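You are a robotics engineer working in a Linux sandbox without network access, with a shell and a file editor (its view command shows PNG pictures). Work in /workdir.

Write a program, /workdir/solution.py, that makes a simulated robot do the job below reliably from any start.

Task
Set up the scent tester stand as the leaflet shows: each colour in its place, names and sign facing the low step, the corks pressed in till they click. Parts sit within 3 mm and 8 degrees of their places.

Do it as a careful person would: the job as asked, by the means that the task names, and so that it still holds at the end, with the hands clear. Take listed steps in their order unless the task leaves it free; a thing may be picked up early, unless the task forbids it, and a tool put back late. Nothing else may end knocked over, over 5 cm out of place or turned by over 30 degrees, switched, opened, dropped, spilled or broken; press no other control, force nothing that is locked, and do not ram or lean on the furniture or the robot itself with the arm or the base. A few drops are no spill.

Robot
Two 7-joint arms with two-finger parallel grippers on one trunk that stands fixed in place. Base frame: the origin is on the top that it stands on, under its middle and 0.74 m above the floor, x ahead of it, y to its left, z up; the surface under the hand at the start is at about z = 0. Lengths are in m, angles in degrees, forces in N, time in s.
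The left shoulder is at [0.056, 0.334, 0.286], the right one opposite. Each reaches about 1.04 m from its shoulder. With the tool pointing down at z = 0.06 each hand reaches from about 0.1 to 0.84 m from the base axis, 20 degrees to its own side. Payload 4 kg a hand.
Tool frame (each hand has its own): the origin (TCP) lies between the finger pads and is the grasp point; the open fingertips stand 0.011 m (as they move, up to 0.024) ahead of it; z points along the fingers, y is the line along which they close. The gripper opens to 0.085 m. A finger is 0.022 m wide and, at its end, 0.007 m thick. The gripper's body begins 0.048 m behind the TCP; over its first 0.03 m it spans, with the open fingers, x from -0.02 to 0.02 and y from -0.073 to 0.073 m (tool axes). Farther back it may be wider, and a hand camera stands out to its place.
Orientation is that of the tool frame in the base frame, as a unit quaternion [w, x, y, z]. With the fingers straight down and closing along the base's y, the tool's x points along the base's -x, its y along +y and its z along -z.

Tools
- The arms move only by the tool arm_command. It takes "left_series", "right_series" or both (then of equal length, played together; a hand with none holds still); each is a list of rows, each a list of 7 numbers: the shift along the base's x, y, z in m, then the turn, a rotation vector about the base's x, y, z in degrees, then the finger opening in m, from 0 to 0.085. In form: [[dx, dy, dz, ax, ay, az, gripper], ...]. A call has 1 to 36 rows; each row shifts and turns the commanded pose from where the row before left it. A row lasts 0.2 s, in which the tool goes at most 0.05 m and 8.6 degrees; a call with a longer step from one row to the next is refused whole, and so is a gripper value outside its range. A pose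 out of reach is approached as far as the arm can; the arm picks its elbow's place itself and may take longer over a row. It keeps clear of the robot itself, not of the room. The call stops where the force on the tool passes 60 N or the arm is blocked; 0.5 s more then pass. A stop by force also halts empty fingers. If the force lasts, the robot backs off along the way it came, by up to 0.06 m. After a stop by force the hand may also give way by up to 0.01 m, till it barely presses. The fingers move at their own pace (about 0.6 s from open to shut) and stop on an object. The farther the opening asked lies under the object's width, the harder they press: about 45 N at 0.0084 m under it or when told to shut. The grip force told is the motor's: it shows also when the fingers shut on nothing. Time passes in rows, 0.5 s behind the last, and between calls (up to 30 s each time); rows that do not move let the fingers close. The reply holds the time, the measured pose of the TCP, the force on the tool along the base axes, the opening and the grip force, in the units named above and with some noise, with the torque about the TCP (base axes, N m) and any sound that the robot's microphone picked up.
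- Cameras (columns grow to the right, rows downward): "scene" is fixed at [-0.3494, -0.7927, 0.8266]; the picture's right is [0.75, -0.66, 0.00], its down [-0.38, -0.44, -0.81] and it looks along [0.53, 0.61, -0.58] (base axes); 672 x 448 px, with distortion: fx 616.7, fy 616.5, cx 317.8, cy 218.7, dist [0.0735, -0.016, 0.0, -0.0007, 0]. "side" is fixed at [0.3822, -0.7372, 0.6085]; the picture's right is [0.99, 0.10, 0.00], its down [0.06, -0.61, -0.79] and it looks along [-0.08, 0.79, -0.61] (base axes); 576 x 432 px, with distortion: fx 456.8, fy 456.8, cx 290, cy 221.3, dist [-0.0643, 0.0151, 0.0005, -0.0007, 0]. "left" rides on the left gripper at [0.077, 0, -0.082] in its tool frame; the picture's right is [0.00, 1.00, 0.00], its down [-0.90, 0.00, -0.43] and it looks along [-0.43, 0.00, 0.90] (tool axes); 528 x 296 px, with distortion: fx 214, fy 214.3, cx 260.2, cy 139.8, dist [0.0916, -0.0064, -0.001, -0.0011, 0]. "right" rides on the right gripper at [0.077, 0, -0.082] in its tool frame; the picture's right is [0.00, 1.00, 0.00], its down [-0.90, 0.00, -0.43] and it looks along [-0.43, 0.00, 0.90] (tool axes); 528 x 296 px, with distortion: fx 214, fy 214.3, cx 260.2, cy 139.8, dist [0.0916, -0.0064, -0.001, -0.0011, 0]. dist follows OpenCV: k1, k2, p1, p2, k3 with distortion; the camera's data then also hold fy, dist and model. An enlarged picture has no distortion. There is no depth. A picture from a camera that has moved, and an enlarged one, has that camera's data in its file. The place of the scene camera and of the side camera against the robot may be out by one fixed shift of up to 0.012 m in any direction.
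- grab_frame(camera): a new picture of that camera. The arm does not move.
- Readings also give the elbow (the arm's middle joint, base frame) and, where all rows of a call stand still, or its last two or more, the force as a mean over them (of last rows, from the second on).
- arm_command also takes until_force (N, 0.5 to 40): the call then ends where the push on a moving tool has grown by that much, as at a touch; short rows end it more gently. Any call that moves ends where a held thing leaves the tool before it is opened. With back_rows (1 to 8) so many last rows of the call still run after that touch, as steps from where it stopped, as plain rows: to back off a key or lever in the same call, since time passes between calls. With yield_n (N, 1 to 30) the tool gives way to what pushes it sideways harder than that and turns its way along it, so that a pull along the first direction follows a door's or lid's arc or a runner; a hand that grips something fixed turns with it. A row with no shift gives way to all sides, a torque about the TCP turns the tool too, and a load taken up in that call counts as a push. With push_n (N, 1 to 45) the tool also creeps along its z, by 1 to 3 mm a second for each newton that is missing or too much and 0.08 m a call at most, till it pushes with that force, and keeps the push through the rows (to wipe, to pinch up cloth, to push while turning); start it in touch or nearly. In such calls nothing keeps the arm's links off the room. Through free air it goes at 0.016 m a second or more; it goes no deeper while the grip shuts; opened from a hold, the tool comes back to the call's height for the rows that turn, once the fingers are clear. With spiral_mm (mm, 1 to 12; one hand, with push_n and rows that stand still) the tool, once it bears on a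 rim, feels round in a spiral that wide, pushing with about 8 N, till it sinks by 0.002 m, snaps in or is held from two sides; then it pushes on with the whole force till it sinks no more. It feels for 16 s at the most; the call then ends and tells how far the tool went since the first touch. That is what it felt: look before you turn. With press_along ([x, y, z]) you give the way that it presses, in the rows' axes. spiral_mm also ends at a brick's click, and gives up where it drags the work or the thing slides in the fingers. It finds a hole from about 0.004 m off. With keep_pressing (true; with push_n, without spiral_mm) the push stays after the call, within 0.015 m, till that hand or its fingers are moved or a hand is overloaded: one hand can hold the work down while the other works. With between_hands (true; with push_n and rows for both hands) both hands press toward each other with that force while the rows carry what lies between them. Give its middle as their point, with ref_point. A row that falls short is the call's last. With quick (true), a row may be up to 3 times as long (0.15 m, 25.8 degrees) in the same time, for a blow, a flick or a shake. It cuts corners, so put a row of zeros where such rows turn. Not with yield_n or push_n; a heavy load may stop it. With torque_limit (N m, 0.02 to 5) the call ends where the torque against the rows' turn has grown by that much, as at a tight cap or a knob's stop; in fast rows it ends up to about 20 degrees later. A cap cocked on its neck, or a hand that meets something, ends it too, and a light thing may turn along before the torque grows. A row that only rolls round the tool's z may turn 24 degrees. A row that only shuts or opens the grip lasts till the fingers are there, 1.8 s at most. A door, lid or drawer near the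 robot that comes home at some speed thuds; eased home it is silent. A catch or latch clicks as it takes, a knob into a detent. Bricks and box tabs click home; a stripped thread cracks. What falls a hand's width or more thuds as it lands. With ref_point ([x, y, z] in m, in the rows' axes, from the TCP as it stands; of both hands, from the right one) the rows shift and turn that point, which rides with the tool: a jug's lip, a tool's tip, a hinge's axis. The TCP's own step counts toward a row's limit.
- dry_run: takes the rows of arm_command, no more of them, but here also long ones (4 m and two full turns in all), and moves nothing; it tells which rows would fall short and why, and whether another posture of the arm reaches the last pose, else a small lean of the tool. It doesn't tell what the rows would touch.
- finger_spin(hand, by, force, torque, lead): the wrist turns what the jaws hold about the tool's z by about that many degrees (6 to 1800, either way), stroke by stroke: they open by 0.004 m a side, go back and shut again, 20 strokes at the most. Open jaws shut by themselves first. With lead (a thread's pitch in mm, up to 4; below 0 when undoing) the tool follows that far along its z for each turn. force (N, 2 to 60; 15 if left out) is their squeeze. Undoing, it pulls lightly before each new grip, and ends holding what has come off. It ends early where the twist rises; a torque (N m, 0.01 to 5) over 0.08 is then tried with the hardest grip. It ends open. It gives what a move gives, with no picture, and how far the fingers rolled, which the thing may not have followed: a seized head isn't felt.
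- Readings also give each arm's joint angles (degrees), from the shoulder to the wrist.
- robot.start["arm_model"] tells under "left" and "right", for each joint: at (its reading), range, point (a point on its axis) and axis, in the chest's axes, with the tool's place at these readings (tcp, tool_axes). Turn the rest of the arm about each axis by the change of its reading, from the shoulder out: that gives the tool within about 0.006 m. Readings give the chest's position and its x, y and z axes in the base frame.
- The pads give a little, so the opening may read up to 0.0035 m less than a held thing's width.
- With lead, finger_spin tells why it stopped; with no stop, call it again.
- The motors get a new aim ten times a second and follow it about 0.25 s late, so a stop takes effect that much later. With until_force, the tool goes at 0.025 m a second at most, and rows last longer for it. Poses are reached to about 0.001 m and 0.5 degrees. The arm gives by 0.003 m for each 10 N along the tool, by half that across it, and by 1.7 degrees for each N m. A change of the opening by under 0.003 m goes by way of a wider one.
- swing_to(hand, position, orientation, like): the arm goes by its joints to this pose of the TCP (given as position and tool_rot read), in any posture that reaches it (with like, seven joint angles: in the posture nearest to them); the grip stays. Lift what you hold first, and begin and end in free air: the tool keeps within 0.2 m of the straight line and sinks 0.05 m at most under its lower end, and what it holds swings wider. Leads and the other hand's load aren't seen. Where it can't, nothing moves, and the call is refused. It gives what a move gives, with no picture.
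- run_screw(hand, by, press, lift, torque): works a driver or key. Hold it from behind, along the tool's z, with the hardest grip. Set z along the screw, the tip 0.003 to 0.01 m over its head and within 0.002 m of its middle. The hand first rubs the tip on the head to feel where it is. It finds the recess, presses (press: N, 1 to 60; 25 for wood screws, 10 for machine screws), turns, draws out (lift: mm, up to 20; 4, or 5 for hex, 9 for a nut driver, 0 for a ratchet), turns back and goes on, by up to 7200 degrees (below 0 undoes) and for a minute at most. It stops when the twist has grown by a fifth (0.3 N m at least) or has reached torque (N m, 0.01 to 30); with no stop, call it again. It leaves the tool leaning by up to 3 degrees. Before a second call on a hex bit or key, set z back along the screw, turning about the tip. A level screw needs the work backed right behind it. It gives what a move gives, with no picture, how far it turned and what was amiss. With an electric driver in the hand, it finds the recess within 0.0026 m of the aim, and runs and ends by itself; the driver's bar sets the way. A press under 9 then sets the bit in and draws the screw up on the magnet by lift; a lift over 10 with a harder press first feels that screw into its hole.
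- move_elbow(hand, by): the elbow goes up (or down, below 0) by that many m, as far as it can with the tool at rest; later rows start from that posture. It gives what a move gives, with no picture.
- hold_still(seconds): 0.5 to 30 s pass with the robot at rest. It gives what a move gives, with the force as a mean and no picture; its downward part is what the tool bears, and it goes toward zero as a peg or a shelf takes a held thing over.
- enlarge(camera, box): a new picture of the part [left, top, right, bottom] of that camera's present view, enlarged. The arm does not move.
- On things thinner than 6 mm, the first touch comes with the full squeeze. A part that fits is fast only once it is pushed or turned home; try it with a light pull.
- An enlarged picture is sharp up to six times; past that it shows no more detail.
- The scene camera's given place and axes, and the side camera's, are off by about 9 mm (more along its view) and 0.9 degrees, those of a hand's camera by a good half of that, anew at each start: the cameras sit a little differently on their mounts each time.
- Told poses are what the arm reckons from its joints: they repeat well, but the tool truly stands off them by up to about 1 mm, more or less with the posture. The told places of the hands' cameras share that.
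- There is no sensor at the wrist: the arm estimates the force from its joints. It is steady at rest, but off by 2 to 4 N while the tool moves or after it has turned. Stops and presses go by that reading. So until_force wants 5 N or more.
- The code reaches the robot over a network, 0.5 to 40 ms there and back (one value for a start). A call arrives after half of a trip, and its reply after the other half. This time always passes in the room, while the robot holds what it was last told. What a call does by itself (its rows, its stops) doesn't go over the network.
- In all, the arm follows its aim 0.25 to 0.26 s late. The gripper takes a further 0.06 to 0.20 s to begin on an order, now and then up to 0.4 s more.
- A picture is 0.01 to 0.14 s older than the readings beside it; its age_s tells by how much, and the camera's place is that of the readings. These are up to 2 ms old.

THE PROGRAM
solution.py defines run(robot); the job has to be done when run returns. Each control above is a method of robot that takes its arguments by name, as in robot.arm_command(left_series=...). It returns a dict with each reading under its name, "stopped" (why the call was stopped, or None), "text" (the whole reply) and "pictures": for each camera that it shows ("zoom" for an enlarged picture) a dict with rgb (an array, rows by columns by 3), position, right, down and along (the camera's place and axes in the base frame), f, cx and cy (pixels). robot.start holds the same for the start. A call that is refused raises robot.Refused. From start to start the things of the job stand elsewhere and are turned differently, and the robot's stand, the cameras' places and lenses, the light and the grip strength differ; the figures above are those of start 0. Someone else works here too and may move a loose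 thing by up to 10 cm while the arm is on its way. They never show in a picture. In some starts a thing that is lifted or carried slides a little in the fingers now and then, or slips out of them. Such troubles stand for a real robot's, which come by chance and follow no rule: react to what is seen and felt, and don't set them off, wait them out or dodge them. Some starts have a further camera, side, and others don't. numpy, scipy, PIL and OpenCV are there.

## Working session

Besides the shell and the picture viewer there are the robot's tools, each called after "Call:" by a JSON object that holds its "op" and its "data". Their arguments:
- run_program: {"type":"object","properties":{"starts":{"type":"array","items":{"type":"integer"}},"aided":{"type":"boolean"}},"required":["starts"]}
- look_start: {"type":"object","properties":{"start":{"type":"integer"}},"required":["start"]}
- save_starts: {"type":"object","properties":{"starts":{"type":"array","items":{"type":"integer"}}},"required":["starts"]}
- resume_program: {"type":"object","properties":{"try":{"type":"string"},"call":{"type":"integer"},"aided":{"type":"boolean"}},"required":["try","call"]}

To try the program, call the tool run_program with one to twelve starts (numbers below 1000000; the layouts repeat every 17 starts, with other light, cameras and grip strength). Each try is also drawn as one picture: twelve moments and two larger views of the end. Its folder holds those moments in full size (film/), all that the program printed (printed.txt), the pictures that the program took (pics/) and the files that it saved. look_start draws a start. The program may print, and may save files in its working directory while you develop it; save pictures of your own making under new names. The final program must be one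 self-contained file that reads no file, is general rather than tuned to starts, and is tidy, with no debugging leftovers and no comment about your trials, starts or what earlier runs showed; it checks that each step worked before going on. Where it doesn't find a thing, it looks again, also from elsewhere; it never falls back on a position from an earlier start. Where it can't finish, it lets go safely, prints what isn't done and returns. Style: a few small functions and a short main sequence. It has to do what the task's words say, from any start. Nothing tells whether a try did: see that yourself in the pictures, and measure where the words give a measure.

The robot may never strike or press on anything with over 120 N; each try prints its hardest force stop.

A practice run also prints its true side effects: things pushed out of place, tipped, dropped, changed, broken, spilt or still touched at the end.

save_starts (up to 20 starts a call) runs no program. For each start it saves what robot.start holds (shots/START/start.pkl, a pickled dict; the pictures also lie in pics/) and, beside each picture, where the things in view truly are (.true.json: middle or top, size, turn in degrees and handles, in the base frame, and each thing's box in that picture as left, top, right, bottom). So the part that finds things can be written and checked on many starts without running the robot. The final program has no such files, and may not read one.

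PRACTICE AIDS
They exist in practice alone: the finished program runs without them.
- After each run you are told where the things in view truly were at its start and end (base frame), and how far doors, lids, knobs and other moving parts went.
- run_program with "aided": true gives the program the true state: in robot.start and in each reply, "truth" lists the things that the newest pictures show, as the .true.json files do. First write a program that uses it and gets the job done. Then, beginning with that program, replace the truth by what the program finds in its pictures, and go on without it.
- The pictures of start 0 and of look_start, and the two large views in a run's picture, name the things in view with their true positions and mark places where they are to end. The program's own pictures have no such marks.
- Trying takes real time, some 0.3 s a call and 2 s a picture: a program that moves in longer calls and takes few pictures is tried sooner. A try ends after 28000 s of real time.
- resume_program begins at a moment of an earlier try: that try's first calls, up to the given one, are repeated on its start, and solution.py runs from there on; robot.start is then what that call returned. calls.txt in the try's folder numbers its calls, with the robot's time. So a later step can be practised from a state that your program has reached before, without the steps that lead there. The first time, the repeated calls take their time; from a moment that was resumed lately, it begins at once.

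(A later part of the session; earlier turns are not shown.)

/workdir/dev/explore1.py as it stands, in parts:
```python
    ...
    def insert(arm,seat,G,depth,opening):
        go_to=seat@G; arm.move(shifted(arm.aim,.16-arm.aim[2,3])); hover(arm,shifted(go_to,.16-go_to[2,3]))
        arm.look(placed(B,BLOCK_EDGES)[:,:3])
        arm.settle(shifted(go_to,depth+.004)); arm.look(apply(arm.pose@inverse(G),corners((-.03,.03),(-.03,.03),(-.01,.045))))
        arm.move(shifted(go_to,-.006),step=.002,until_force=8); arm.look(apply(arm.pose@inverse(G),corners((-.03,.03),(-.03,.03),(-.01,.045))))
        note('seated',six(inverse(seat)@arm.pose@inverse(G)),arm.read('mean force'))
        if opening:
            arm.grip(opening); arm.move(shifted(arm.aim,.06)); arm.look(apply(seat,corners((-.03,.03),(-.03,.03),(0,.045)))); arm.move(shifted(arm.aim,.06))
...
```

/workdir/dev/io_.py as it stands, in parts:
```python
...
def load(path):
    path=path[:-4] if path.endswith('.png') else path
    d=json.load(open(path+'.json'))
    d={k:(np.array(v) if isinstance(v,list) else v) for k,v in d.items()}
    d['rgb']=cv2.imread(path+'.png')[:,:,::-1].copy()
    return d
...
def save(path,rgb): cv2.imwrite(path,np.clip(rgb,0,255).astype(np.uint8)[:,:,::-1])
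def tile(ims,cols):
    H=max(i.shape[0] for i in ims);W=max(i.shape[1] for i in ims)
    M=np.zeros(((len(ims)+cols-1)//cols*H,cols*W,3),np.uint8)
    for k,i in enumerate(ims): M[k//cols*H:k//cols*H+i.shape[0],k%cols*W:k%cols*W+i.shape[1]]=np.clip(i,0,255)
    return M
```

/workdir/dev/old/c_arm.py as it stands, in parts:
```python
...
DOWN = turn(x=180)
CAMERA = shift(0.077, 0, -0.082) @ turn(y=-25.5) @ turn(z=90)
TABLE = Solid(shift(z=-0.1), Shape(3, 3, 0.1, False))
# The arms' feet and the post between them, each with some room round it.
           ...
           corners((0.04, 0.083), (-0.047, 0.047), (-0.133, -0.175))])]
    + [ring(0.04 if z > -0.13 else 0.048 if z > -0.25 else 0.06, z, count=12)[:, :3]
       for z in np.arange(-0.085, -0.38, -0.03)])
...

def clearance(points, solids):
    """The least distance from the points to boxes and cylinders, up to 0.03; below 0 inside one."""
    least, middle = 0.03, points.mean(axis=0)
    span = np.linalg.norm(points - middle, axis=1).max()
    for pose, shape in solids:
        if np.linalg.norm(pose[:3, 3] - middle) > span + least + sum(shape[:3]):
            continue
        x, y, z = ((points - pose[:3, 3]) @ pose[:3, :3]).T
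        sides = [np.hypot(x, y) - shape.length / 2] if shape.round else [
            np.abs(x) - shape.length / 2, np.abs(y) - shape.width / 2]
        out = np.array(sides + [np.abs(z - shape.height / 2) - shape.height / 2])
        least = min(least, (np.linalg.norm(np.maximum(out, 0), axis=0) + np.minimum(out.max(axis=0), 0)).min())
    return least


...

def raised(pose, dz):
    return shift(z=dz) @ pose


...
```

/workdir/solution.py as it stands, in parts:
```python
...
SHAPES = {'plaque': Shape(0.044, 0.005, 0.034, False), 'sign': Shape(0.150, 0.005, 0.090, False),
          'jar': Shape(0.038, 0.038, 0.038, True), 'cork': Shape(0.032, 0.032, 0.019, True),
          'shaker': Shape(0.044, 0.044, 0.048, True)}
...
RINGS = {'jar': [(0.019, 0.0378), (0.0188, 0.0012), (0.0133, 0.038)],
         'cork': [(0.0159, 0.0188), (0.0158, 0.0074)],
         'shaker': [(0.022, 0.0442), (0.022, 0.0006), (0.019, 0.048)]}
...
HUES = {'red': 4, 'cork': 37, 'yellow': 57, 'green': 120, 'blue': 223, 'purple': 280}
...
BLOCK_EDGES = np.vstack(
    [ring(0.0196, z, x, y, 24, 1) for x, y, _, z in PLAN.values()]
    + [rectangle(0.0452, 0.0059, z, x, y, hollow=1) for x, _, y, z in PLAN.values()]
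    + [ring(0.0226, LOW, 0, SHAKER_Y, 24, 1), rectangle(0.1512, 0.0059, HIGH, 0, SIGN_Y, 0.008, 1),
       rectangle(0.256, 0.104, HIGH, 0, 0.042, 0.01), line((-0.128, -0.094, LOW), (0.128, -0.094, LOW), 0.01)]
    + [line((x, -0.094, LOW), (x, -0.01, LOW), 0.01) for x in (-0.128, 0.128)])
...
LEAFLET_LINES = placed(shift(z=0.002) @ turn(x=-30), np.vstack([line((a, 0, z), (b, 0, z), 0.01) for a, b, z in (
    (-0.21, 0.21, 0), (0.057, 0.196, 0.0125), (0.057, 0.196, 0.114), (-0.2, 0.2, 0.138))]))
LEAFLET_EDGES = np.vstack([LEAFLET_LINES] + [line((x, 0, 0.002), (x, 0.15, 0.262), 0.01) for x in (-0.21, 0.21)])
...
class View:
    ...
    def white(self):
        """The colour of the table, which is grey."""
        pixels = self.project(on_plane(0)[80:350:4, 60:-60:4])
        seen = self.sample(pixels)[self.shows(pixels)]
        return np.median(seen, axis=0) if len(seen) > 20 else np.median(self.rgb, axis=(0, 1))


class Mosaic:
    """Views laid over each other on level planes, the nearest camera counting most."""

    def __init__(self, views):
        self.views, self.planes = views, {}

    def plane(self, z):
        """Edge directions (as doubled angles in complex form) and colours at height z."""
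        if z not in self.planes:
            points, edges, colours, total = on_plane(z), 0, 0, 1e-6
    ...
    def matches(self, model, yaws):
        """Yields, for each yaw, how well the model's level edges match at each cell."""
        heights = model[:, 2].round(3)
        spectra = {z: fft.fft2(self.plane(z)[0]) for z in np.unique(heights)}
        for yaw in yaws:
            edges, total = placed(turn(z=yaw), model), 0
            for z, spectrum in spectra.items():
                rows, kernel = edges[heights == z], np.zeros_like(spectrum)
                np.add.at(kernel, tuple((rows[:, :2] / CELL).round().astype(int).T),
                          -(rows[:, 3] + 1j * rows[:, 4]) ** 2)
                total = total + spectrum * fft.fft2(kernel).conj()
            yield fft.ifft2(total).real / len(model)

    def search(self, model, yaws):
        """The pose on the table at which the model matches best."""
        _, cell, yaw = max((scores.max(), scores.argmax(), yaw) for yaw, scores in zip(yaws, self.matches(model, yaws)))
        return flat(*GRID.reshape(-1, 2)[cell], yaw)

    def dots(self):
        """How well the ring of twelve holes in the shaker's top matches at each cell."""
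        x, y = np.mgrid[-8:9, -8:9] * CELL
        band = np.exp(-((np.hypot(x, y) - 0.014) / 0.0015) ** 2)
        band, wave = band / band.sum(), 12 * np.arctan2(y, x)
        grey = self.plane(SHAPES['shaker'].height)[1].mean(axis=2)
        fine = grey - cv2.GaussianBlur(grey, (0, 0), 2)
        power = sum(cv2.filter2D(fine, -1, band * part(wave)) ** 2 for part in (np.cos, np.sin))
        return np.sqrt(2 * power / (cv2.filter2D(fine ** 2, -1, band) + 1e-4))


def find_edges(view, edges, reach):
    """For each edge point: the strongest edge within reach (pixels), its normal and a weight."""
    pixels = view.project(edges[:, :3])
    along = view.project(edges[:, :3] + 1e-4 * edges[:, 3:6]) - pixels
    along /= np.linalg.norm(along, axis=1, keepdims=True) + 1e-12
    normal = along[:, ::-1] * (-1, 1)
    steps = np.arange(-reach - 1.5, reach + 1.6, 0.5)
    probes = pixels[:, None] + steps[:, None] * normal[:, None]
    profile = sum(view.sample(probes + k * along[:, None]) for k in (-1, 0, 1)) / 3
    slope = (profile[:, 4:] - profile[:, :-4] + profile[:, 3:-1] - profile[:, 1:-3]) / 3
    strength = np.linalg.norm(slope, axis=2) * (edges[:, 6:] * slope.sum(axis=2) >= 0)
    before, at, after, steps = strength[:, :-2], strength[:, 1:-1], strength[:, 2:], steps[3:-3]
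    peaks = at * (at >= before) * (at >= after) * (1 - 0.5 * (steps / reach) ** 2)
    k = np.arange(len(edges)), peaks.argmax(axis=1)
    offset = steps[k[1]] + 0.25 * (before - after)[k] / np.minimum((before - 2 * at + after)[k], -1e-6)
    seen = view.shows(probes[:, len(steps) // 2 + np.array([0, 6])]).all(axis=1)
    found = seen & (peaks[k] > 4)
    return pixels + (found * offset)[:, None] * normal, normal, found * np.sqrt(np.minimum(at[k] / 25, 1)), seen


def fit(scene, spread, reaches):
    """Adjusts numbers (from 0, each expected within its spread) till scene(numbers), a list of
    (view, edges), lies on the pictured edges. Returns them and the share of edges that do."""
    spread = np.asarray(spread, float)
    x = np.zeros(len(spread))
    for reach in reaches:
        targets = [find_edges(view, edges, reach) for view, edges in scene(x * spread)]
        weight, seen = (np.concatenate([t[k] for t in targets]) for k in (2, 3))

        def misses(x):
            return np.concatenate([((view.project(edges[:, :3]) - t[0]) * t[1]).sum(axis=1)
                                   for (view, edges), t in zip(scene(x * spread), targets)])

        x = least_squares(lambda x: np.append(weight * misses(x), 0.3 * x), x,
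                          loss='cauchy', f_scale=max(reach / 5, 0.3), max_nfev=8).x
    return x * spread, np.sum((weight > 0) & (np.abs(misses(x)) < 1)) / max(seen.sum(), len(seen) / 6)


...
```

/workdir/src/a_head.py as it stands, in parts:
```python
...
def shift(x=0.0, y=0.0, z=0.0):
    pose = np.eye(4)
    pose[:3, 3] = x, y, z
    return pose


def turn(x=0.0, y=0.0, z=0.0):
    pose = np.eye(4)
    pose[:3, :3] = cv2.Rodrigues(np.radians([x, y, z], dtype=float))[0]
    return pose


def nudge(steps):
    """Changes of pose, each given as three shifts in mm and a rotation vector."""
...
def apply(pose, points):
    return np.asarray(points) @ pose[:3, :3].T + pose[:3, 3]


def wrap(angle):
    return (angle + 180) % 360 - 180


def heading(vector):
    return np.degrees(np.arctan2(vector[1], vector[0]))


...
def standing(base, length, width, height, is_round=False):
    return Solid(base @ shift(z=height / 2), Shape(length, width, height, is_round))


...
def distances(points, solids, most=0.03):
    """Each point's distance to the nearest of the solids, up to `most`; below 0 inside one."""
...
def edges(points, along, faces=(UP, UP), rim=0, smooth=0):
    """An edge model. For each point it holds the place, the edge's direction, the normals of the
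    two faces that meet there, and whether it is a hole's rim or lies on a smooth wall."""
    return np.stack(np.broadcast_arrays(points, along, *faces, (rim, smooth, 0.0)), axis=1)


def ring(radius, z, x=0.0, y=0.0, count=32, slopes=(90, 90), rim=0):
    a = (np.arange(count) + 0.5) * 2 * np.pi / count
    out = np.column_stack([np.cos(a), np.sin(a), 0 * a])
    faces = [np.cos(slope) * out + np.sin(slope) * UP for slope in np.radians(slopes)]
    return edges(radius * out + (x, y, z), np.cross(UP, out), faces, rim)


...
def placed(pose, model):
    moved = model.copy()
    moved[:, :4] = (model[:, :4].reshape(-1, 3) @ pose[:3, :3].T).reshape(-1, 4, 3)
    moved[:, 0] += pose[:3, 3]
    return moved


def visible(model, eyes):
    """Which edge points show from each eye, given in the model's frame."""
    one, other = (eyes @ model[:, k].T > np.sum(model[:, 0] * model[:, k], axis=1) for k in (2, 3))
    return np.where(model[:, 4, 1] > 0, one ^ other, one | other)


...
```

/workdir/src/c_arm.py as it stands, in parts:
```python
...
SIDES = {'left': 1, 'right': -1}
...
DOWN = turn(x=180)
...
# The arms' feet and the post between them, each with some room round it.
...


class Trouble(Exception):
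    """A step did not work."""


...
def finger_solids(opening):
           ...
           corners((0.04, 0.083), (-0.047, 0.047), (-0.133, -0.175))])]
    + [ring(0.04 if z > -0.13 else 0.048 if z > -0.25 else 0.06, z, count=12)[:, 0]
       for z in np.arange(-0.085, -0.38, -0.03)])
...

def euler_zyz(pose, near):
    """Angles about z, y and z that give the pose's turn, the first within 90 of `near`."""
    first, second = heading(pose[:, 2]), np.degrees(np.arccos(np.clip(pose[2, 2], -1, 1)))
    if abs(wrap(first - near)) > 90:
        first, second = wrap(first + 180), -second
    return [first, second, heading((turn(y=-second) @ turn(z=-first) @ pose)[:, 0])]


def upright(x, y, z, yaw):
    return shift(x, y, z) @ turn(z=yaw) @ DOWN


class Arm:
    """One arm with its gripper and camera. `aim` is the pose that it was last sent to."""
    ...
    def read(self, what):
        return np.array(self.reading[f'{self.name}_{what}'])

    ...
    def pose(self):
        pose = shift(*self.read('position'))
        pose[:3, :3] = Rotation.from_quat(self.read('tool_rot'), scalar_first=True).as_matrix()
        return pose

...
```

```bash
cd /workdir; wc -l src/*.py; ls dev/old; cat > src/b_vision.py <<'E'

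# ---------------------------------------------------------------- pictures

CAMERA = shift(0.077, 0, -0.082) @ turn(y=-25.5) @ turn(z=90)
CELL = 0.002
GRID = np.stack(np.meshgrid(np.arange(-0.16, 0.80, CELL), np.arange(-0.672, 0.672, CELL), indexing='ij'), axis=-1)
RANDOM = np.random.default_rng(0)


def on_plane(z):
    return np.dstack([GRID, np.full(GRID.shape[:2], z)])


def edge_field(across, along, scale):
    """Edge normals as doubled angles in complex form, of nearly unit length at a clear edge."""
    doubled = np.square((across + 1j * along) * scale).sum(axis=2)
    return (doubled / (np.abs(doubled) + 1)).astype(np.complex64)


def colour_distances(colours):
    """How far each pixel of a picture, with the table's colour as white, is from each named colour."""
    hue, saturation, value = np.moveaxis(cv2.cvtColor(colours.astype(np.float32), cv2.COLOR_RGB2HSV), -1, 0)
    vividness = saturation * value / (value + 0.25)
    return {**{name: np.abs(wrap(hue - own)) / 60 + 4 * np.maximum(0, 0.35 - vividness) for name, own in HUES.items()},
            'black': 3 * vividness + np.maximum(0, 2 * value - 1), 'grey': 3 * vividness + np.maximum(0, 1 - 2 * value)}


class View:
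    """A picture from a hand's camera. `mount` is how the camera sits against its drawing."""

    def __init__(self, picture, tool, mount, white=None):
        self.data, self.tool, self.rgb = picture, tool, picture['rgb'].astype(np.float32)
        self.depth, self.maps = np.full(self.rgb.shape[:2], 9, np.float32), {}
        self.remount(mount)
        self.white = self.table_colour() if white is None else white

    def remount(self, mount):
        self.pose = self.tool @ CAMERA @ nudge(mount)
        return self

    def local(self, points):
        return (points - self.pose[:3, 3]) @ self.pose[:3, :3]

    def pixels(self, local):
        x, y = np.moveaxis(local[..., :2] / np.maximum(local[..., 2:], 1e-3), -1, 0)
        if 'dist' in self.data:
            k1, k2, p1, p2, k3 = self.data['dist']
            r = np.minimum(x * x + y * y, 3)
            g = 1 + r * (k1 + r * (k2 + r * k3))
            x, y = x * g + 2 * p1 * x * y + p2 * (r + 2 * x * x), y * g + p1 * (r + 2 * y * y) + 2 * p2 * x * y
        u, v = self.data['f'] * x + self.data['cx'], self.data.get('fy', self.data['f']) * y + self.data['cy']
        return np.clip(np.stack([u, v], axis=-1), -1e4, 1e4)

    def project(self, points):
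        return self.pixels(self.local(points))

    def sample(self, pixels):
        return cv2.remap(self.rgb, pixels.astype(np.float32), None, cv2.INTER_CUBIC, borderMode=cv2.BORDER_REPLICATE)

    def cells(self, local):
        """Where points in the camera's frame lie in the picture's arrays, and whether they are in sight."""
        u, v = np.moveaxis(np.rint(self.pixels(local)).astype(int), -1, 0)
        cells = v.clip(2, len(self.depth) - 3), u.clip(2, self.depth.shape[1] - 3)
        return cells, (cells[0] == v) & (cells[1] == u) & (local[..., 2] < self.depth[cells])

    def shows(self, points):
        return self.cells(self.local(points))[1]

    def hide(self, solids, depth=None):
        """Marks what lies behind these convex solids, each a set of points, as out of sight."""
        for points in map(self.local, solids):
            if points[:, 2].min() > 0:
                mask = np.zeros(self.depth.shape, np.uint8)
                cv2.fillConvexPoly(mask, cv2.convexHull(self.pixels(points).round().astype(np.int32)), 1)
                mask = cv2.dilate(mask, np.ones((3, 3))) > 0
                self.depth[mask] = np.minimum(self.depth[mask], points[:, 2].mean() if depth is None else depth)
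        return self

    def table_colour(self):
        return np.median(self.sample(self.project(on_plane(0)[80:350:4, 60:-60:4]))[
            self.shows(on_plane(0)[80:350:4, 60:-60:4])], axis=0)

    def edge_map(self, blur):
        if blur not in self.maps:
            image = cv2.GaussianBlur(self.rgb, (0, 0), blur)
            self.maps[blur] = edge_field(cv2.Scharr(image, -1, 1, 0), cv2.Scharr(image, -1, 0, 1), np.hypot(blur, 1) / 200)
        return self.maps[blur]

    def colour_map(self, colour):
        """How much more like this colour each pixel is than like any other, from 0 to 1."""
        if colour not in self.maps:
            others = colour_distances(cv2.GaussianBlur(self.rgb, (0, 0), 0.8) / self.white)
            own = others.pop(colour)
            self.maps[colour] = np.clip(0.6 + 3 * (np.min(list(others.values()), axis=0) - own), 0, 1)
        return self.maps[colour]


# ---------------------------------------------------------------- matching models to pictures


def match(view, model, poses, blur, colour=None):
    """For each pose, how much the picture, blurred by that length, speaks for the model being there."""
    poses = (inv(view.pose) @ poses).astype(np.float32)
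    turns, middles = poses[:, :3, :3], poses[:, :3, 3]
    which, rows = np.nonzero(visible(model, -np.einsum('nji,nj->ni', turns, middles)))
    out, along = (np.einsum('nij,nj->ni', turns[which], model[:, k].astype(np.float32)[rows]) for k in (0, 1))
    points = middles[which] + out
    cells, seen = view.cells(points)
    normals = np.cross(points, along)
    normals = np.square(normals[:, 0] + 1j * normals[:, 1])
    sigma = np.clip(round(2 * blur * view.data['f'] / np.median(norm(middles, axis=1))) / 2, 0.5, 12)
    scores = (view.edge_map(sigma)[cells] * normals.conj()).real / (np.abs(normals) + 1e-12)
    if colour:
        likeness = view.colour_map(colour)[view.cells(points - 0.2 * out)[0]]
        scores = (scores + 0.5) * (0.25 + 0.75 * likeness) - 0.5
    return np.bincount(which, seen * (scores - 0.3), len(poses))


def ranked(views, model, poses, blur, colour=None):
    """The poses and their scores, the best first."""
    scores = np.concatenate([sum(match(view, model, some, blur, colour) for view in views)
                             for some in np.array_split(poses, 1 + len(poses) // 3000)])
    order = np.argsort(-scores)
    return poses[order], scores[order]


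def search(views, model, poses, spread, colour=None, count=1500):
    """Tries poses ever more closely round the best ones; returns the best of all. The spread, in
    mm and degrees along and about the model's axes, is 0 for what is known."""
    for blur in (0.0015, 0.001, 0.0007, 0.0004):
        tries = poses[RANDOM.integers(len(poses), size=count)] @ nudge(RANDOM.uniform(-1, 1, (count, 6)) * spread)
        poses = ranked(views, model, np.vstack([poses, tries]), blur, colour)[0][:count // 40]
        spread = np.divide(spread, 2.2)
    return poses[0]


def find_edges(view, model, reach):
    """For each edge point: the strongest edge within reach (pixels), its normal and a weight."""
    pixels = view.project(model[:, 0])
    along = view.project(model[:, 0] + 1e-4 * model[:, 1]) - pixels
    along /= norm(along, axis=1, keepdims=True) + 1e-12
    normal = along[:, ::-1] * (-1, 1)
    steps = np.arange(-reach - 1.5, reach + 1.6, 0.5)
    probes = pixels[:, None] + steps[:, None] * normal[:, None]
    profile = sum(view.sample(probes + k * along[:, None]) for k in (-1, 0, 1)) / 3
    slope = (profile[:, 4:] - profile[:, :-4] + profile[:, 3:-1] - profile[:, 1:-3]) / 3
    strength = norm(slope, axis=2) * (model[:, 4, :1] * slope.sum(axis=2) >= 0)
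    before, at, after, steps = strength[:, :-2], strength[:, 1:-1], strength[:, 2:], steps[3:-3]
    peaks = at * (at >= before) * (at >= after) * (1 - 0.5 * (steps / reach) ** 2)
    k = np.arange(len(model)), peaks.argmax(axis=1)
    offset = steps[k[1]] + 0.25 * (before - after)[k] / np.minimum((before - 2 * at + after)[k], -1e-6)
    seen = view.shows(model[:, 0])
    found = seen & (peaks[k] > 4)
    return pixels + (found * offset)[:, None] * normal, normal, found * np.sqrt(np.minimum(at[k] / 25, 1)), seen


def fit(scene, spread, reaches):
    """Adjusts numbers (from 0, each expected within its spread) till scene(numbers), a list of
    (view, model), lies on the pictured edges. Returns them and the share of edges that do."""
    x = np.zeros(len(spread))
    for reach in reaches:
        targets = [find_edges(view, model, reach) for view, model in scene(x * spread)]
        weight, seen = (np.concatenate([t[k] for t in targets]) for k in (2, 3))

        def misses(x):
            return np.concatenate([((view.project(model[:, 0]) - t[0]) * t[1]).sum(axis=1)
                                   for (view, model), t in zip(scene(x * spread), targets)])

        x = least_squares(lambda x: np.append(weight * misses(x), 0.3 * x), x,
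                          loss='cauchy', f_scale=max(reach / 5, 0.3), max_nfev=8).x
    return x * spread, np.sum((weight > 0) & (np.abs(misses(x)) < 1)) / max(seen.sum(), 30)


def fit_pose(views, model, pose, spread, reaches=(4, 2, 2)):
    """Settles a pose that is nearly right; returns it and the share of edges that agree."""
    free = np.flatnonzero(spread)
    models = [model[visible(model, (inv(pose) @ view.pose)[:3, 3])] for view in views]

    def moved(x):
        return pose @ nudge(x @ np.eye(6)[free])

    x, share = fit(lambda x: [(view, placed(moved(x), own)) for view, own in zip(views, models)],
                   np.take(spread, free), reaches)
    return moved(x), share


def fit_part(views, part, spread, axes=np.eye(4), sunk_in=()):
    """Finds a part near its known pose, with the spread given in these axes. Returns the pose and
    the share of edges that agree."""
    frame = part.pose.copy()
    frame[:3, :3] = axes[:3, :3]
    own = inv(frame) @ part.pose
    coarse, fine = (placed(own, model[distances(apply(part.pose, model[:, 0]), sunk_in) > -0.002])
                    for model in (COARSE[part.kind], FINE[part.kind]))
    frame = search(views, coarse, frame[None], spread, part.colour)
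    frame, share = fit_pose(views, fine, frame, np.minimum(spread, 1))
    return frame @ own, share


# ---------------------------------------------------------------- searching the table


class Mosaic:
    """Views laid over each other on level planes, the nearest camera counting most."""

    def __init__(self, views):
        self.views, self.planes = views, {}

    def plane(self, z):
        """The edges and the colours at height z."""
        if z not in self.planes:
            points, field, colours, total = on_plane(z), 0, 0, 1e-6
            for view in self.views:
                image = view.sample(view.project(points))
                weight = view.shows(points) / np.square(points - view.pose[:3, 3]).sum(axis=2) ** 2
                field = field + weight * edge_field(cv2.Scharr(image, -1, 0, 1), cv2.Scharr(image, -1, 1, 0), 1 / 175)
                colours = colours + weight[..., None] * image / view.white
                total = total + weight
            self.planes[z] = (field / total).astype(np.complex64), (colours / total[..., None]).astype(np.float32)
        return self.planes[z]

    def colour(self, model):
        """How far the colour under the points of a level model is from each named one."""
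        cells = ((model[:, 0, :2] - GRID[0, 0]) / CELL).round().astype(int).clip(0, np.array(GRID.shape[:2]) - 1)
        colour = np.median(self.plane(round(model[0, 0, 2], 3))[1][tuple(cells.T)], axis=0)
        return {name: distance.item() for name, distance in colour_distances(colour[None, None]).items()}

    def matches(self, model, yaws):
        """Yields, for each yaw, how well the model's level edges match at each cell."""
        heights = model[:, 0, 2].round(3)
        spectra = {z: fft.fft2(self.plane(z)[0]) for z in np.unique(heights)}
        for yaw in yaws:
            turned, total = placed(turn(z=yaw), model), 0
            for z, spectrum in spectra.items():
                rows, kernel = turned[heights == z], np.zeros_like(spectrum)
                np.add.at(kernel, tuple((rows[:, 0, :2] / CELL).round().astype(int).T),
                          -(rows[:, 1, 0] + 1j * rows[:, 1, 1]) ** 2)
                total = total + spectrum * fft.fft2(kernel).conj()
            yield fft.ifft2(total).real / len(model)

    def search(self, model, yaws=range(0, 360, 3)):
        """The pose on the table at which the model matches best."""
        _, cell, yaw = max((scores.max(), scores.argmax(), yaw) for yaw, scores in zip(yaws, self.matches(model, yaws)))
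        return shift(*GRID.reshape(-1, 2)[cell]) @ turn(z=yaw)

    def dots(self):
        """How well the ring of twelve holes in the shaker's top matches at each cell."""
        x, y = np.mgrid[-8:9, -8:9] * CELL
        band = np.exp(-((np.hypot(x, y) - 0.014) / 0.0015) ** 2)
        band, wave = band / band.sum(), 12 * np.arctan2(y, x)
        grey = self.plane(SHAPES['shaker'].height)[1].mean(axis=2)
        fine = grey - cv2.GaussianBlur(grey, (0, 0), 2)
        power = sum(cv2.filter2D(fine, -1, band * part(wave)) ** 2 for part in (np.cos, np.sin))
        return np.sqrt(2 * power / (cv2.filter2D(fine ** 2, -1, band) + 1e-4))

    def tops(self, kind):
        """Where the top of a round part of this kind may be, as (score, x, y), the clearest first."""
        model = np.vstack([ring(radius, SHAPES[kind].height) for radius, z, _ in RINGS[kind] if z > 0])
        scores = next(self.matches(model, [0])) + (self.dots() if kind == 'shaker' else 0)
        cells = np.argwhere((scores == ndimage.maximum_filter(scores, 15)) & (scores > 0.6))
        return sorted(((scores[i, j], *GRID[i, j]) for i, j in cells), reverse=True)
E
cat > dev/h.py <<'E'
# offline harness: execs the sources, loads recorded calls
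import pickle,sys,glob,os,time,re
sys.path.insert(0,'/workdir')
for f in sorted(glob.glob('/workdir/src/[a-z]_*.py')): exec(compile(open(f).read(),f,'exec'))
from dev.io_ import save,tile
np.set_printoptions(precision=2,suppress=True,linewidth=200)
def note(*a): print(*a)
def xyy(p): return np.array([*(p[:3,3]*1000),heading(p[:,0])]).round(2)
def six(p): return np.array([*(p[:3,3]*1000),*Rotation.from_matrix(p[:3,:3]).as_rotvec(degrees=True)]).round(2)
def runs(*pre): return sorted(os.path.basename(d) for p in pre for d in glob.glob(f'/workdir/runs/{p}_*'))
class Rec:
    def __init__(s,run):
        s.run=run; s.start,s.rec=pickle.load(open(f'/workdir/runs/{run}/rec.pkl','rb'))
        s.log=open(f'/workdir/runs/{run}/log.txt').read()
        s.mount={'left':np.zeros(6),'right':np.zeros(6)}; s.white={'left':None,'right':None}
        if os.path.exists(f'/workdir/dev/cal/{run}.pkl'): s.mount,s.white,s.block,s.rack,s.leaflet=pickle.load(open(f'/workdir/dev/cal/{run}.pkl','rb'))
    def reading(s,n):
        for k in range(n-1,-1,-1):
            if isinstance(s.rec[k][2],dict) and 'left_position' in s.rec[k][2]: return s.rec[k][2]
        return s.start
    def truth(s,n):
        d={t['name']:t for t in s.start.get('truth') or []}
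        for _,_,r in s.rec[:n]:
            if isinstance(r,dict): d.update({t['name']:t for t in r.get('truth') or []})
        return d
    def cam(s,n): return s.rec[n-1][1]['camera']
    def arm(s,n,name=None):
        a=Arm(s,name or s.cam(n)); a.reading=s.reading(n); return a
    def view(s,n):
        name,kw,r=s.rec[n-1]; p=dict(list(r['pictures'].values())[0]); p['rgb']=cv2.imdecode(p['rgb'],1)
        a=s.arm(n); w=s.white[a.name]
        v=View(p,a.pose,s.mount[a.name],w if w is not None or name=='grab_frame' else np.ones(3)*150)
        return v.hide([apply(a.pose,q) for q in finger_solids(float(a.read('width')))],0)
    def pics(s): return [i+1 for i,(n,kw,r) in enumerate(s.rec) if n in('enlarge','grab_frame')]
    def survey(s): return [s.view(n) for n in s.pics() if s.rec[n-1][0]=='grab_frame'][:8]
def draw(v,model,pose=None,k=2,col=(0,255,0),im=None):
    if im is None: im=cv2.resize(v.rgb,None,fx=k,fy=k,interpolation=cv2.INTER_CUBIC).clip(0,255).astype(np.uint8)
    if pose is not None: model=placed(pose,model)
    model=model[visible(model,v.pose[:3,3])]
    for p,sn in zip(v.project(model[:,0]),v.shows(model[:,0])):
        if sn: cv2.circle(im,tuple((((p+.5)*k-.5)*16).astype(int).tolist()),14,col,-1,cv2.LINE_AA,4)
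    return im
KINDS={'scent tester':'jar','name plaque':'plaque','tester sign':'sign','steel shaker':'shaker','tester cork':'cork'}
def name_of(kind,colour):
    return {'plaque': f'{colour} name plaque', 'jar': f'{colour} scent tester', 'sign': 'tester sign', 'shaker': 'steel shaker','cork':'tester cork'}.get(kind)
def colour_for(kind,colour): return {'cork':'tan','sign':'tan','shaker':'grey'}.get(kind,colour)
def true_pose(t): return shift(*t['centre'])@turn(z=t['yaw'])
E
mv src/d_bench.py src/e_job.py /tmp/; 
python3 - <<'E'
s=open('/workdir/src/c_arm.py').read()
s=s.replace("CAMERA = shift(0.077, 0, -0.082) @ turn(y=-25.5) @ turn(z=90)\n","")
a=s.index("TABLE = Solid"); b=s.index("class Trouble")
s=s[:a]+'''TABLE = standing(shift(z=-0.1), 3, 3, 0.1)
# The arms' feet and the post between them, each with some room round it.
ROBOT_SOLIDS = [standing(shift(0.06, 0.33 * side), 0.116, 0.116, 0.36, True) for side in SIDES.values()] + [
    standing(shift(), 0.116, 0.116, 0.09, True), standing(shift(-0.018, 0, 0.07), 0.21, 0.07, 0.05),
    standing(shift(z=0.1) @ turn(y=-15), 0.064, 0.064, 0.8, True)]


'''+s[b:]
s=s.replace("z, count=12)[:, :3]","z, count=12)[:, 0]")
a=s.index("def clearance"); b=s.index("def euler_zyz")
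s=s[:a]+s[b:]
a=s.index("def raised"); b=s.index("def upright")
s=s[:a]+s[b:]
s=s.replace("np.linalg.norm","norm")
open('/workdir/src/c_arm.py','w').write(s)
E
cat > /tmp/cal.py <<'E'
exec(open('dev/h.py').read())
os.makedirs('dev/cal',exist_ok=True)
for run in runs('011','012'):
    R=Rec(run); t0=time.time()
    R.mount={'left':np.zeros(6),'right':np.zeros(6)}; R.white={'left':None,'right':None}
    ps=R.pics()[:16]; block=None; out=[]
    end=int(re.search(r'(\d+) rack',R.log).group(1)); ps=[n for n in ps if n<=end]
    for name in dict.fromkeys(R.cam(n) for n in ps):
        wide=[R.view(n) for n in ps if R.cam(n)==name and R.rec[n-1][0]=='grab_frame']
        R.white[name]=np.median([v.white for v in wide],axis=0)
        if block is None: block=Mosaic(wide).search(BLOCK_EDGES)
        views=[R.view(n) for n in ps if R.cam(n)==name and R.rec[n-1][0]=='enlarge']
        moved=lambda x: block@nudge([x[6],x[7],0,0,0,x[8]])
        x,share=fit(lambda x:[(v.remount(x[:6]),placed(moved(x),BLOCK_EDGES)) for v in views],np.array([4,4,4,.5,.5,.5,10,10,3]),[20,16,12,8,6,4,3,2,2])
        R.mount[name]=x[:6]; block=moved(x); out.append((name[0],x[:6],round(share,2),xyy(block)[[0,1,3]],R.white[name].round()))
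    views=R.survey(); m=Mosaic(views)
    rack,share=fit_pose(views,FULL_RACK_EDGES,m.search(FULL_RACK_EDGES),[3,3,0,0,0,2])
    leaf,s2=fit_pose(views,LEAFLET_EDGES,m.search(LEAFLET_LINES,range(-110,-69,2)),[20,5,0,0,0,2],[16,8,4,2,2])
    print(run,*out[0],'|',*out[1],'rack',round(share,2),'leaf',round(s2,2),round(time.time()-t0))
    pickle.dump((R.mount,R.white,block,rack,leaf),open(f'dev/cal/{run}.pkl','wb'))
E
python3 /tmp/cal.py
```

```text
  205 src/a_head.py
  212 src/b_vision.py
  196 src/c_arm.py
  118 src/d_bench.py
  219 src/e_job.py
  950 total
a_head.py
b_vision.py
c_arm.py
d_bench.py
e_job.py
h.py
tail.py
011_start1 l [-0.97  0.88 12.66 -0.02  0.17  0.16] 0.96 [351.79  35.34 -92.05] [185. 163. 141.] | r [-2.69 -1.18  1.19  0.18 -0.46  0.32] 0.98 [351.42  35.06 -92.13] [171. 154. 140.] rack 0.87 leaf 0.83 8
012_start0 l [-0.34 -6.06  4.54 -0.15  0.19  0.4 ] 0.97 [344.03  29.83 -89.98] [176. 159. 143.] | r [-4.95  0.41  1.49 -0.27  0.28  0.81] 0.97 [343.95  29.54 -89.78] [194. 180. 173.] rack 0.89 leaf 0.82 7
012_start10 l [-3.9   0.17 -5.76 -0.38  0.08 -0.28] 0.97 [351.45  48.89 -92.69] [175. 152. 128.] | r [ 0.24 -2.62 -9.52 -0.09  0.05 -0.71] 0.95 [351.79  49.73 -92.73] [200. 181. 164.] rack 0.93 leaf 0.85 8
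012_start12 l [ 4.23  1.66  5.89  0.08 -0.16  0.38] 0.96 [357.12 -19.18 -98.43] [176. 140. 117.] | r [-2.63  3.72 -4.82  0.45 -0.09 -0.08] 0.98 [357.   -18.2  -98.13] [194. 177. 165.] rack 0.8 leaf 0.84 8
012_start14 l [ 7.82  2.38 -5.04  0.09 -0.14  0.32] 0.95 [336.82  47.69 -91.85] [203. 176. 149.] | r [ 7.73 -3.24 -0.75 -0.14 -0.01  0.17] 0.98 [336.53  47.26 -91.92] [217. 201. 184.] rack 0.92 leaf 0.82 7
012_start15 l [-2.83  1.81  4.94 -0.67 -0.25  0.37] 0.97 [288.48 174.03 177.81] [189. 164. 141.] | r [ 2.18  1.96  4.05 -0.12  0.02 -0.17] 1.0 [288.83 173.92 177.79] [177. 169. 160.] rack 0.8 leaf 0.78 7
012_start2 l [ 3.58  3.67 10.91 -0.12 -0.23 -0.18] 0.99 [270.71 124.19   4.87] [181. 147. 121.] | r [-0.58 -2.54 -3.59  0.15  0.23  0.56] 0.95 [270.55 124.29   4.64] [176. 162. 149.] rack 0.93 leaf 0.84 7
012_start3 l [ 1.97  1.38 -0.97 -0.14 -0.08  0.14] 0.98 [380.43  32.92  -0.02] [153. 129. 104.] | r [ 1.51 -2.22  1.53  0.23  0.46 -0.27] 0.98 [380.73  32.92   0.01] [186. 172. 153.] rack 0.85 leaf 0.8 8
012_start4 l [ 0.46  3.09 13.02 -0.74 -0.21  0.21] 0.98 [ 381.75   95.44 -173.83] [157. 131. 112.] | r [-2.29 -3.71  3.54  0.19 -0.12 -0.38] 1.0 [ 381.79   94.76 -173.74] [189. 173. 161.] rack 0.9 leaf 0.76 8
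012_start5 l [ 0.58  1.43 -1.56  0.11 -0.46 -0.03] 0.95 [331.64   6.55 -86.51] [202. 173. 149.] | r [ 1.24  1.19 -0.89 -0.35  0.12 -0.43] 0.97 [329.9    5.5  -86.63] [156. 147. 137.] rack 0.77 leaf 0.61 8
012_start7 l [ 1.91  3.8  -8.28 -0.36 -0.38  0.26] 0.96 [335.79 132.66 -92.15] [172. 149. 128.] | r [ 1.77  4.76  5.65  0.63  0.11 -0.33] 0.97 [336.18 132.54 -91.98] [166. 155. 149.] rack 0.81 leaf 0.84 8
```

```bash
cd /workdir; cat > dev/ds.py <<'E'
# dataset of the looks in runs 011/012
from dataclasses import dataclass
@dataclass(eq=False)
class P:
    kind:str; colour:str; pose:np.ndarray
def items(R):
    cur=None; ps=R.pics()
    for l in R.log.split('\n'):
        m=re.match(r'(\d+) +(==|plan|seen|in hand|check|stop|SLID|TROUBLE)(.*)',l)
        if not m: continue
        n,w,rest=int(m[1]),m[2],m[3]
        if w=='==':
            if cur: yield cur
            k,c=rest.split(); cur=dict(kind=k,colour=colour_for(k,c),key=(k,colour_for(k,c) if k!='cork' else c),n=n)
        elif cur is None: continue
        elif w=='plan':
            g=np.array(re.search(r'\[(.*?)\]',rest)[1].split(),float)
            cur['grip']=shift(z=-SHAPES[cur['kind']].height/2)@DOWN@nudge(g)
        elif w in('seen','in hand','check'):
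            cur[w]=n; cur[w+'_txt']=rest
            if w=='in hand': cur['lift']=ps[ps.index(n)-1]
        elif w=='TROUBLE': cur['trouble']=rest
    if cur: yield cur
E
cat > /tmp/t1.py <<'E'
exec(open('dev/h.py').read()); exec(open('dev/ds.py').read())
# colour statistics at interior points of known parts
import collections
S=collections.defaultdict(list)
for run in runs('011','012'):
    R=Rec(run); T=R.truth(55)
    for v in R.survey():
        for name,t in T.items():
            for k,kind in KINDS.items():
                if name.endswith(k):
                    c=colour_for(kind,name.split()[0]); pose=true_pose(t)
                    m=COARSE[kind]; m=m[visible(m,(inv(pose)@v.pose)[:3,3])]
                    if kind=='plaque': m=m[m[:,0,2]>-0.004]
                    pts=apply(pose,m[:,0]*0.8); cells,seen=v.cells(v.local(pts))
                    if seen.mean()>.9 and norm(pose[:3,3]-v.pose[:3,3])<.48:
                        S[kind,c].append([v.colour_map(cc)[cells].mean() for cc in list(HUES)+['black','grey']])
print(list(HUES)+['black','grey'])
for k in sorted(S): a=np.array(S[k]); print(k,len(a),a.mean(0),'own p10',np.percentile(a[:,(list(HUES)+['black','grey']).index(k[1])],10).round(2))
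R=Rec('012_start4'); v=R.survey()[5]; v2=Rec('012_start12').survey()[2]
save('/tmp/a.png',tile([x for vv in (v,v2) for x in [vv.rgb]+[np.dstack([vv.colour_map(c)*255]*3) for c in ['red','tan','yellow','purple','black']]],3))
E
python3 /tmp/t1.py
```

```text
['red', 'tan', 'yellow', 'green', 'blue', 'purple', 'black', 'grey']
('cork', 'tan') 30 [0.   0.83 0.14 0.   0.   0.   0.   0.11] own p10 0.38
('jar', 'black') 25 [0.   0.   0.   0.   0.   0.   0.53 0.52] own p10 0.26
('jar', 'blue') 23 [0.   0.   0.   0.   0.71 0.   0.01 0.29] own p10 0.66
('jar', 'green') 20 [0.   0.   0.   0.65 0.   0.   0.02 0.35] own p10 0.6
('jar', 'purple') 30 [0.   0.   0.   0.   0.   0.6  0.04 0.37] own p10 0.5
('jar', 'red') 22 [0.75 0.   0.   0.   0.   0.   0.   0.25] own p10 0.67
('jar', 'yellow') 21 [0.   0.19 0.61 0.   0.   0.   0.   0.26] own p10 0.56
('plaque', 'black') 21 [0.   0.42 0.   0.   0.   0.   0.16 0.49] own p10 0.0
('plaque', 'blue') 21 [0.   0.   0.   0.   0.51 0.   0.06 0.48] own p10 0.21
('plaque', 'green') 20 [0.   0.   0.37 0.3  0.   0.   0.01 0.42] own p10 0.02
('plaque', 'purple') 20 [0.1  0.   0.   0.   0.   0.38 0.02 0.59] own p10 0.17
('plaque', 'red') 21 [0.89 0.04 0.   0.   0.   0.   0.   0.1 ] own p10 0.85
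('plaque', 'yellow') 23 [0.   0.18 0.81 0.   0.   0.   0.   0.09] own p10 0.66
('shaker', 'grey') 21 [0.   0.   0.   0.   0.02 0.   0.01 0.98] own p10 0.95
('sign', 'tan') 17 [0.   0.31 0.   0.   0.   0.   0.   0.72] own p10 0.01
```

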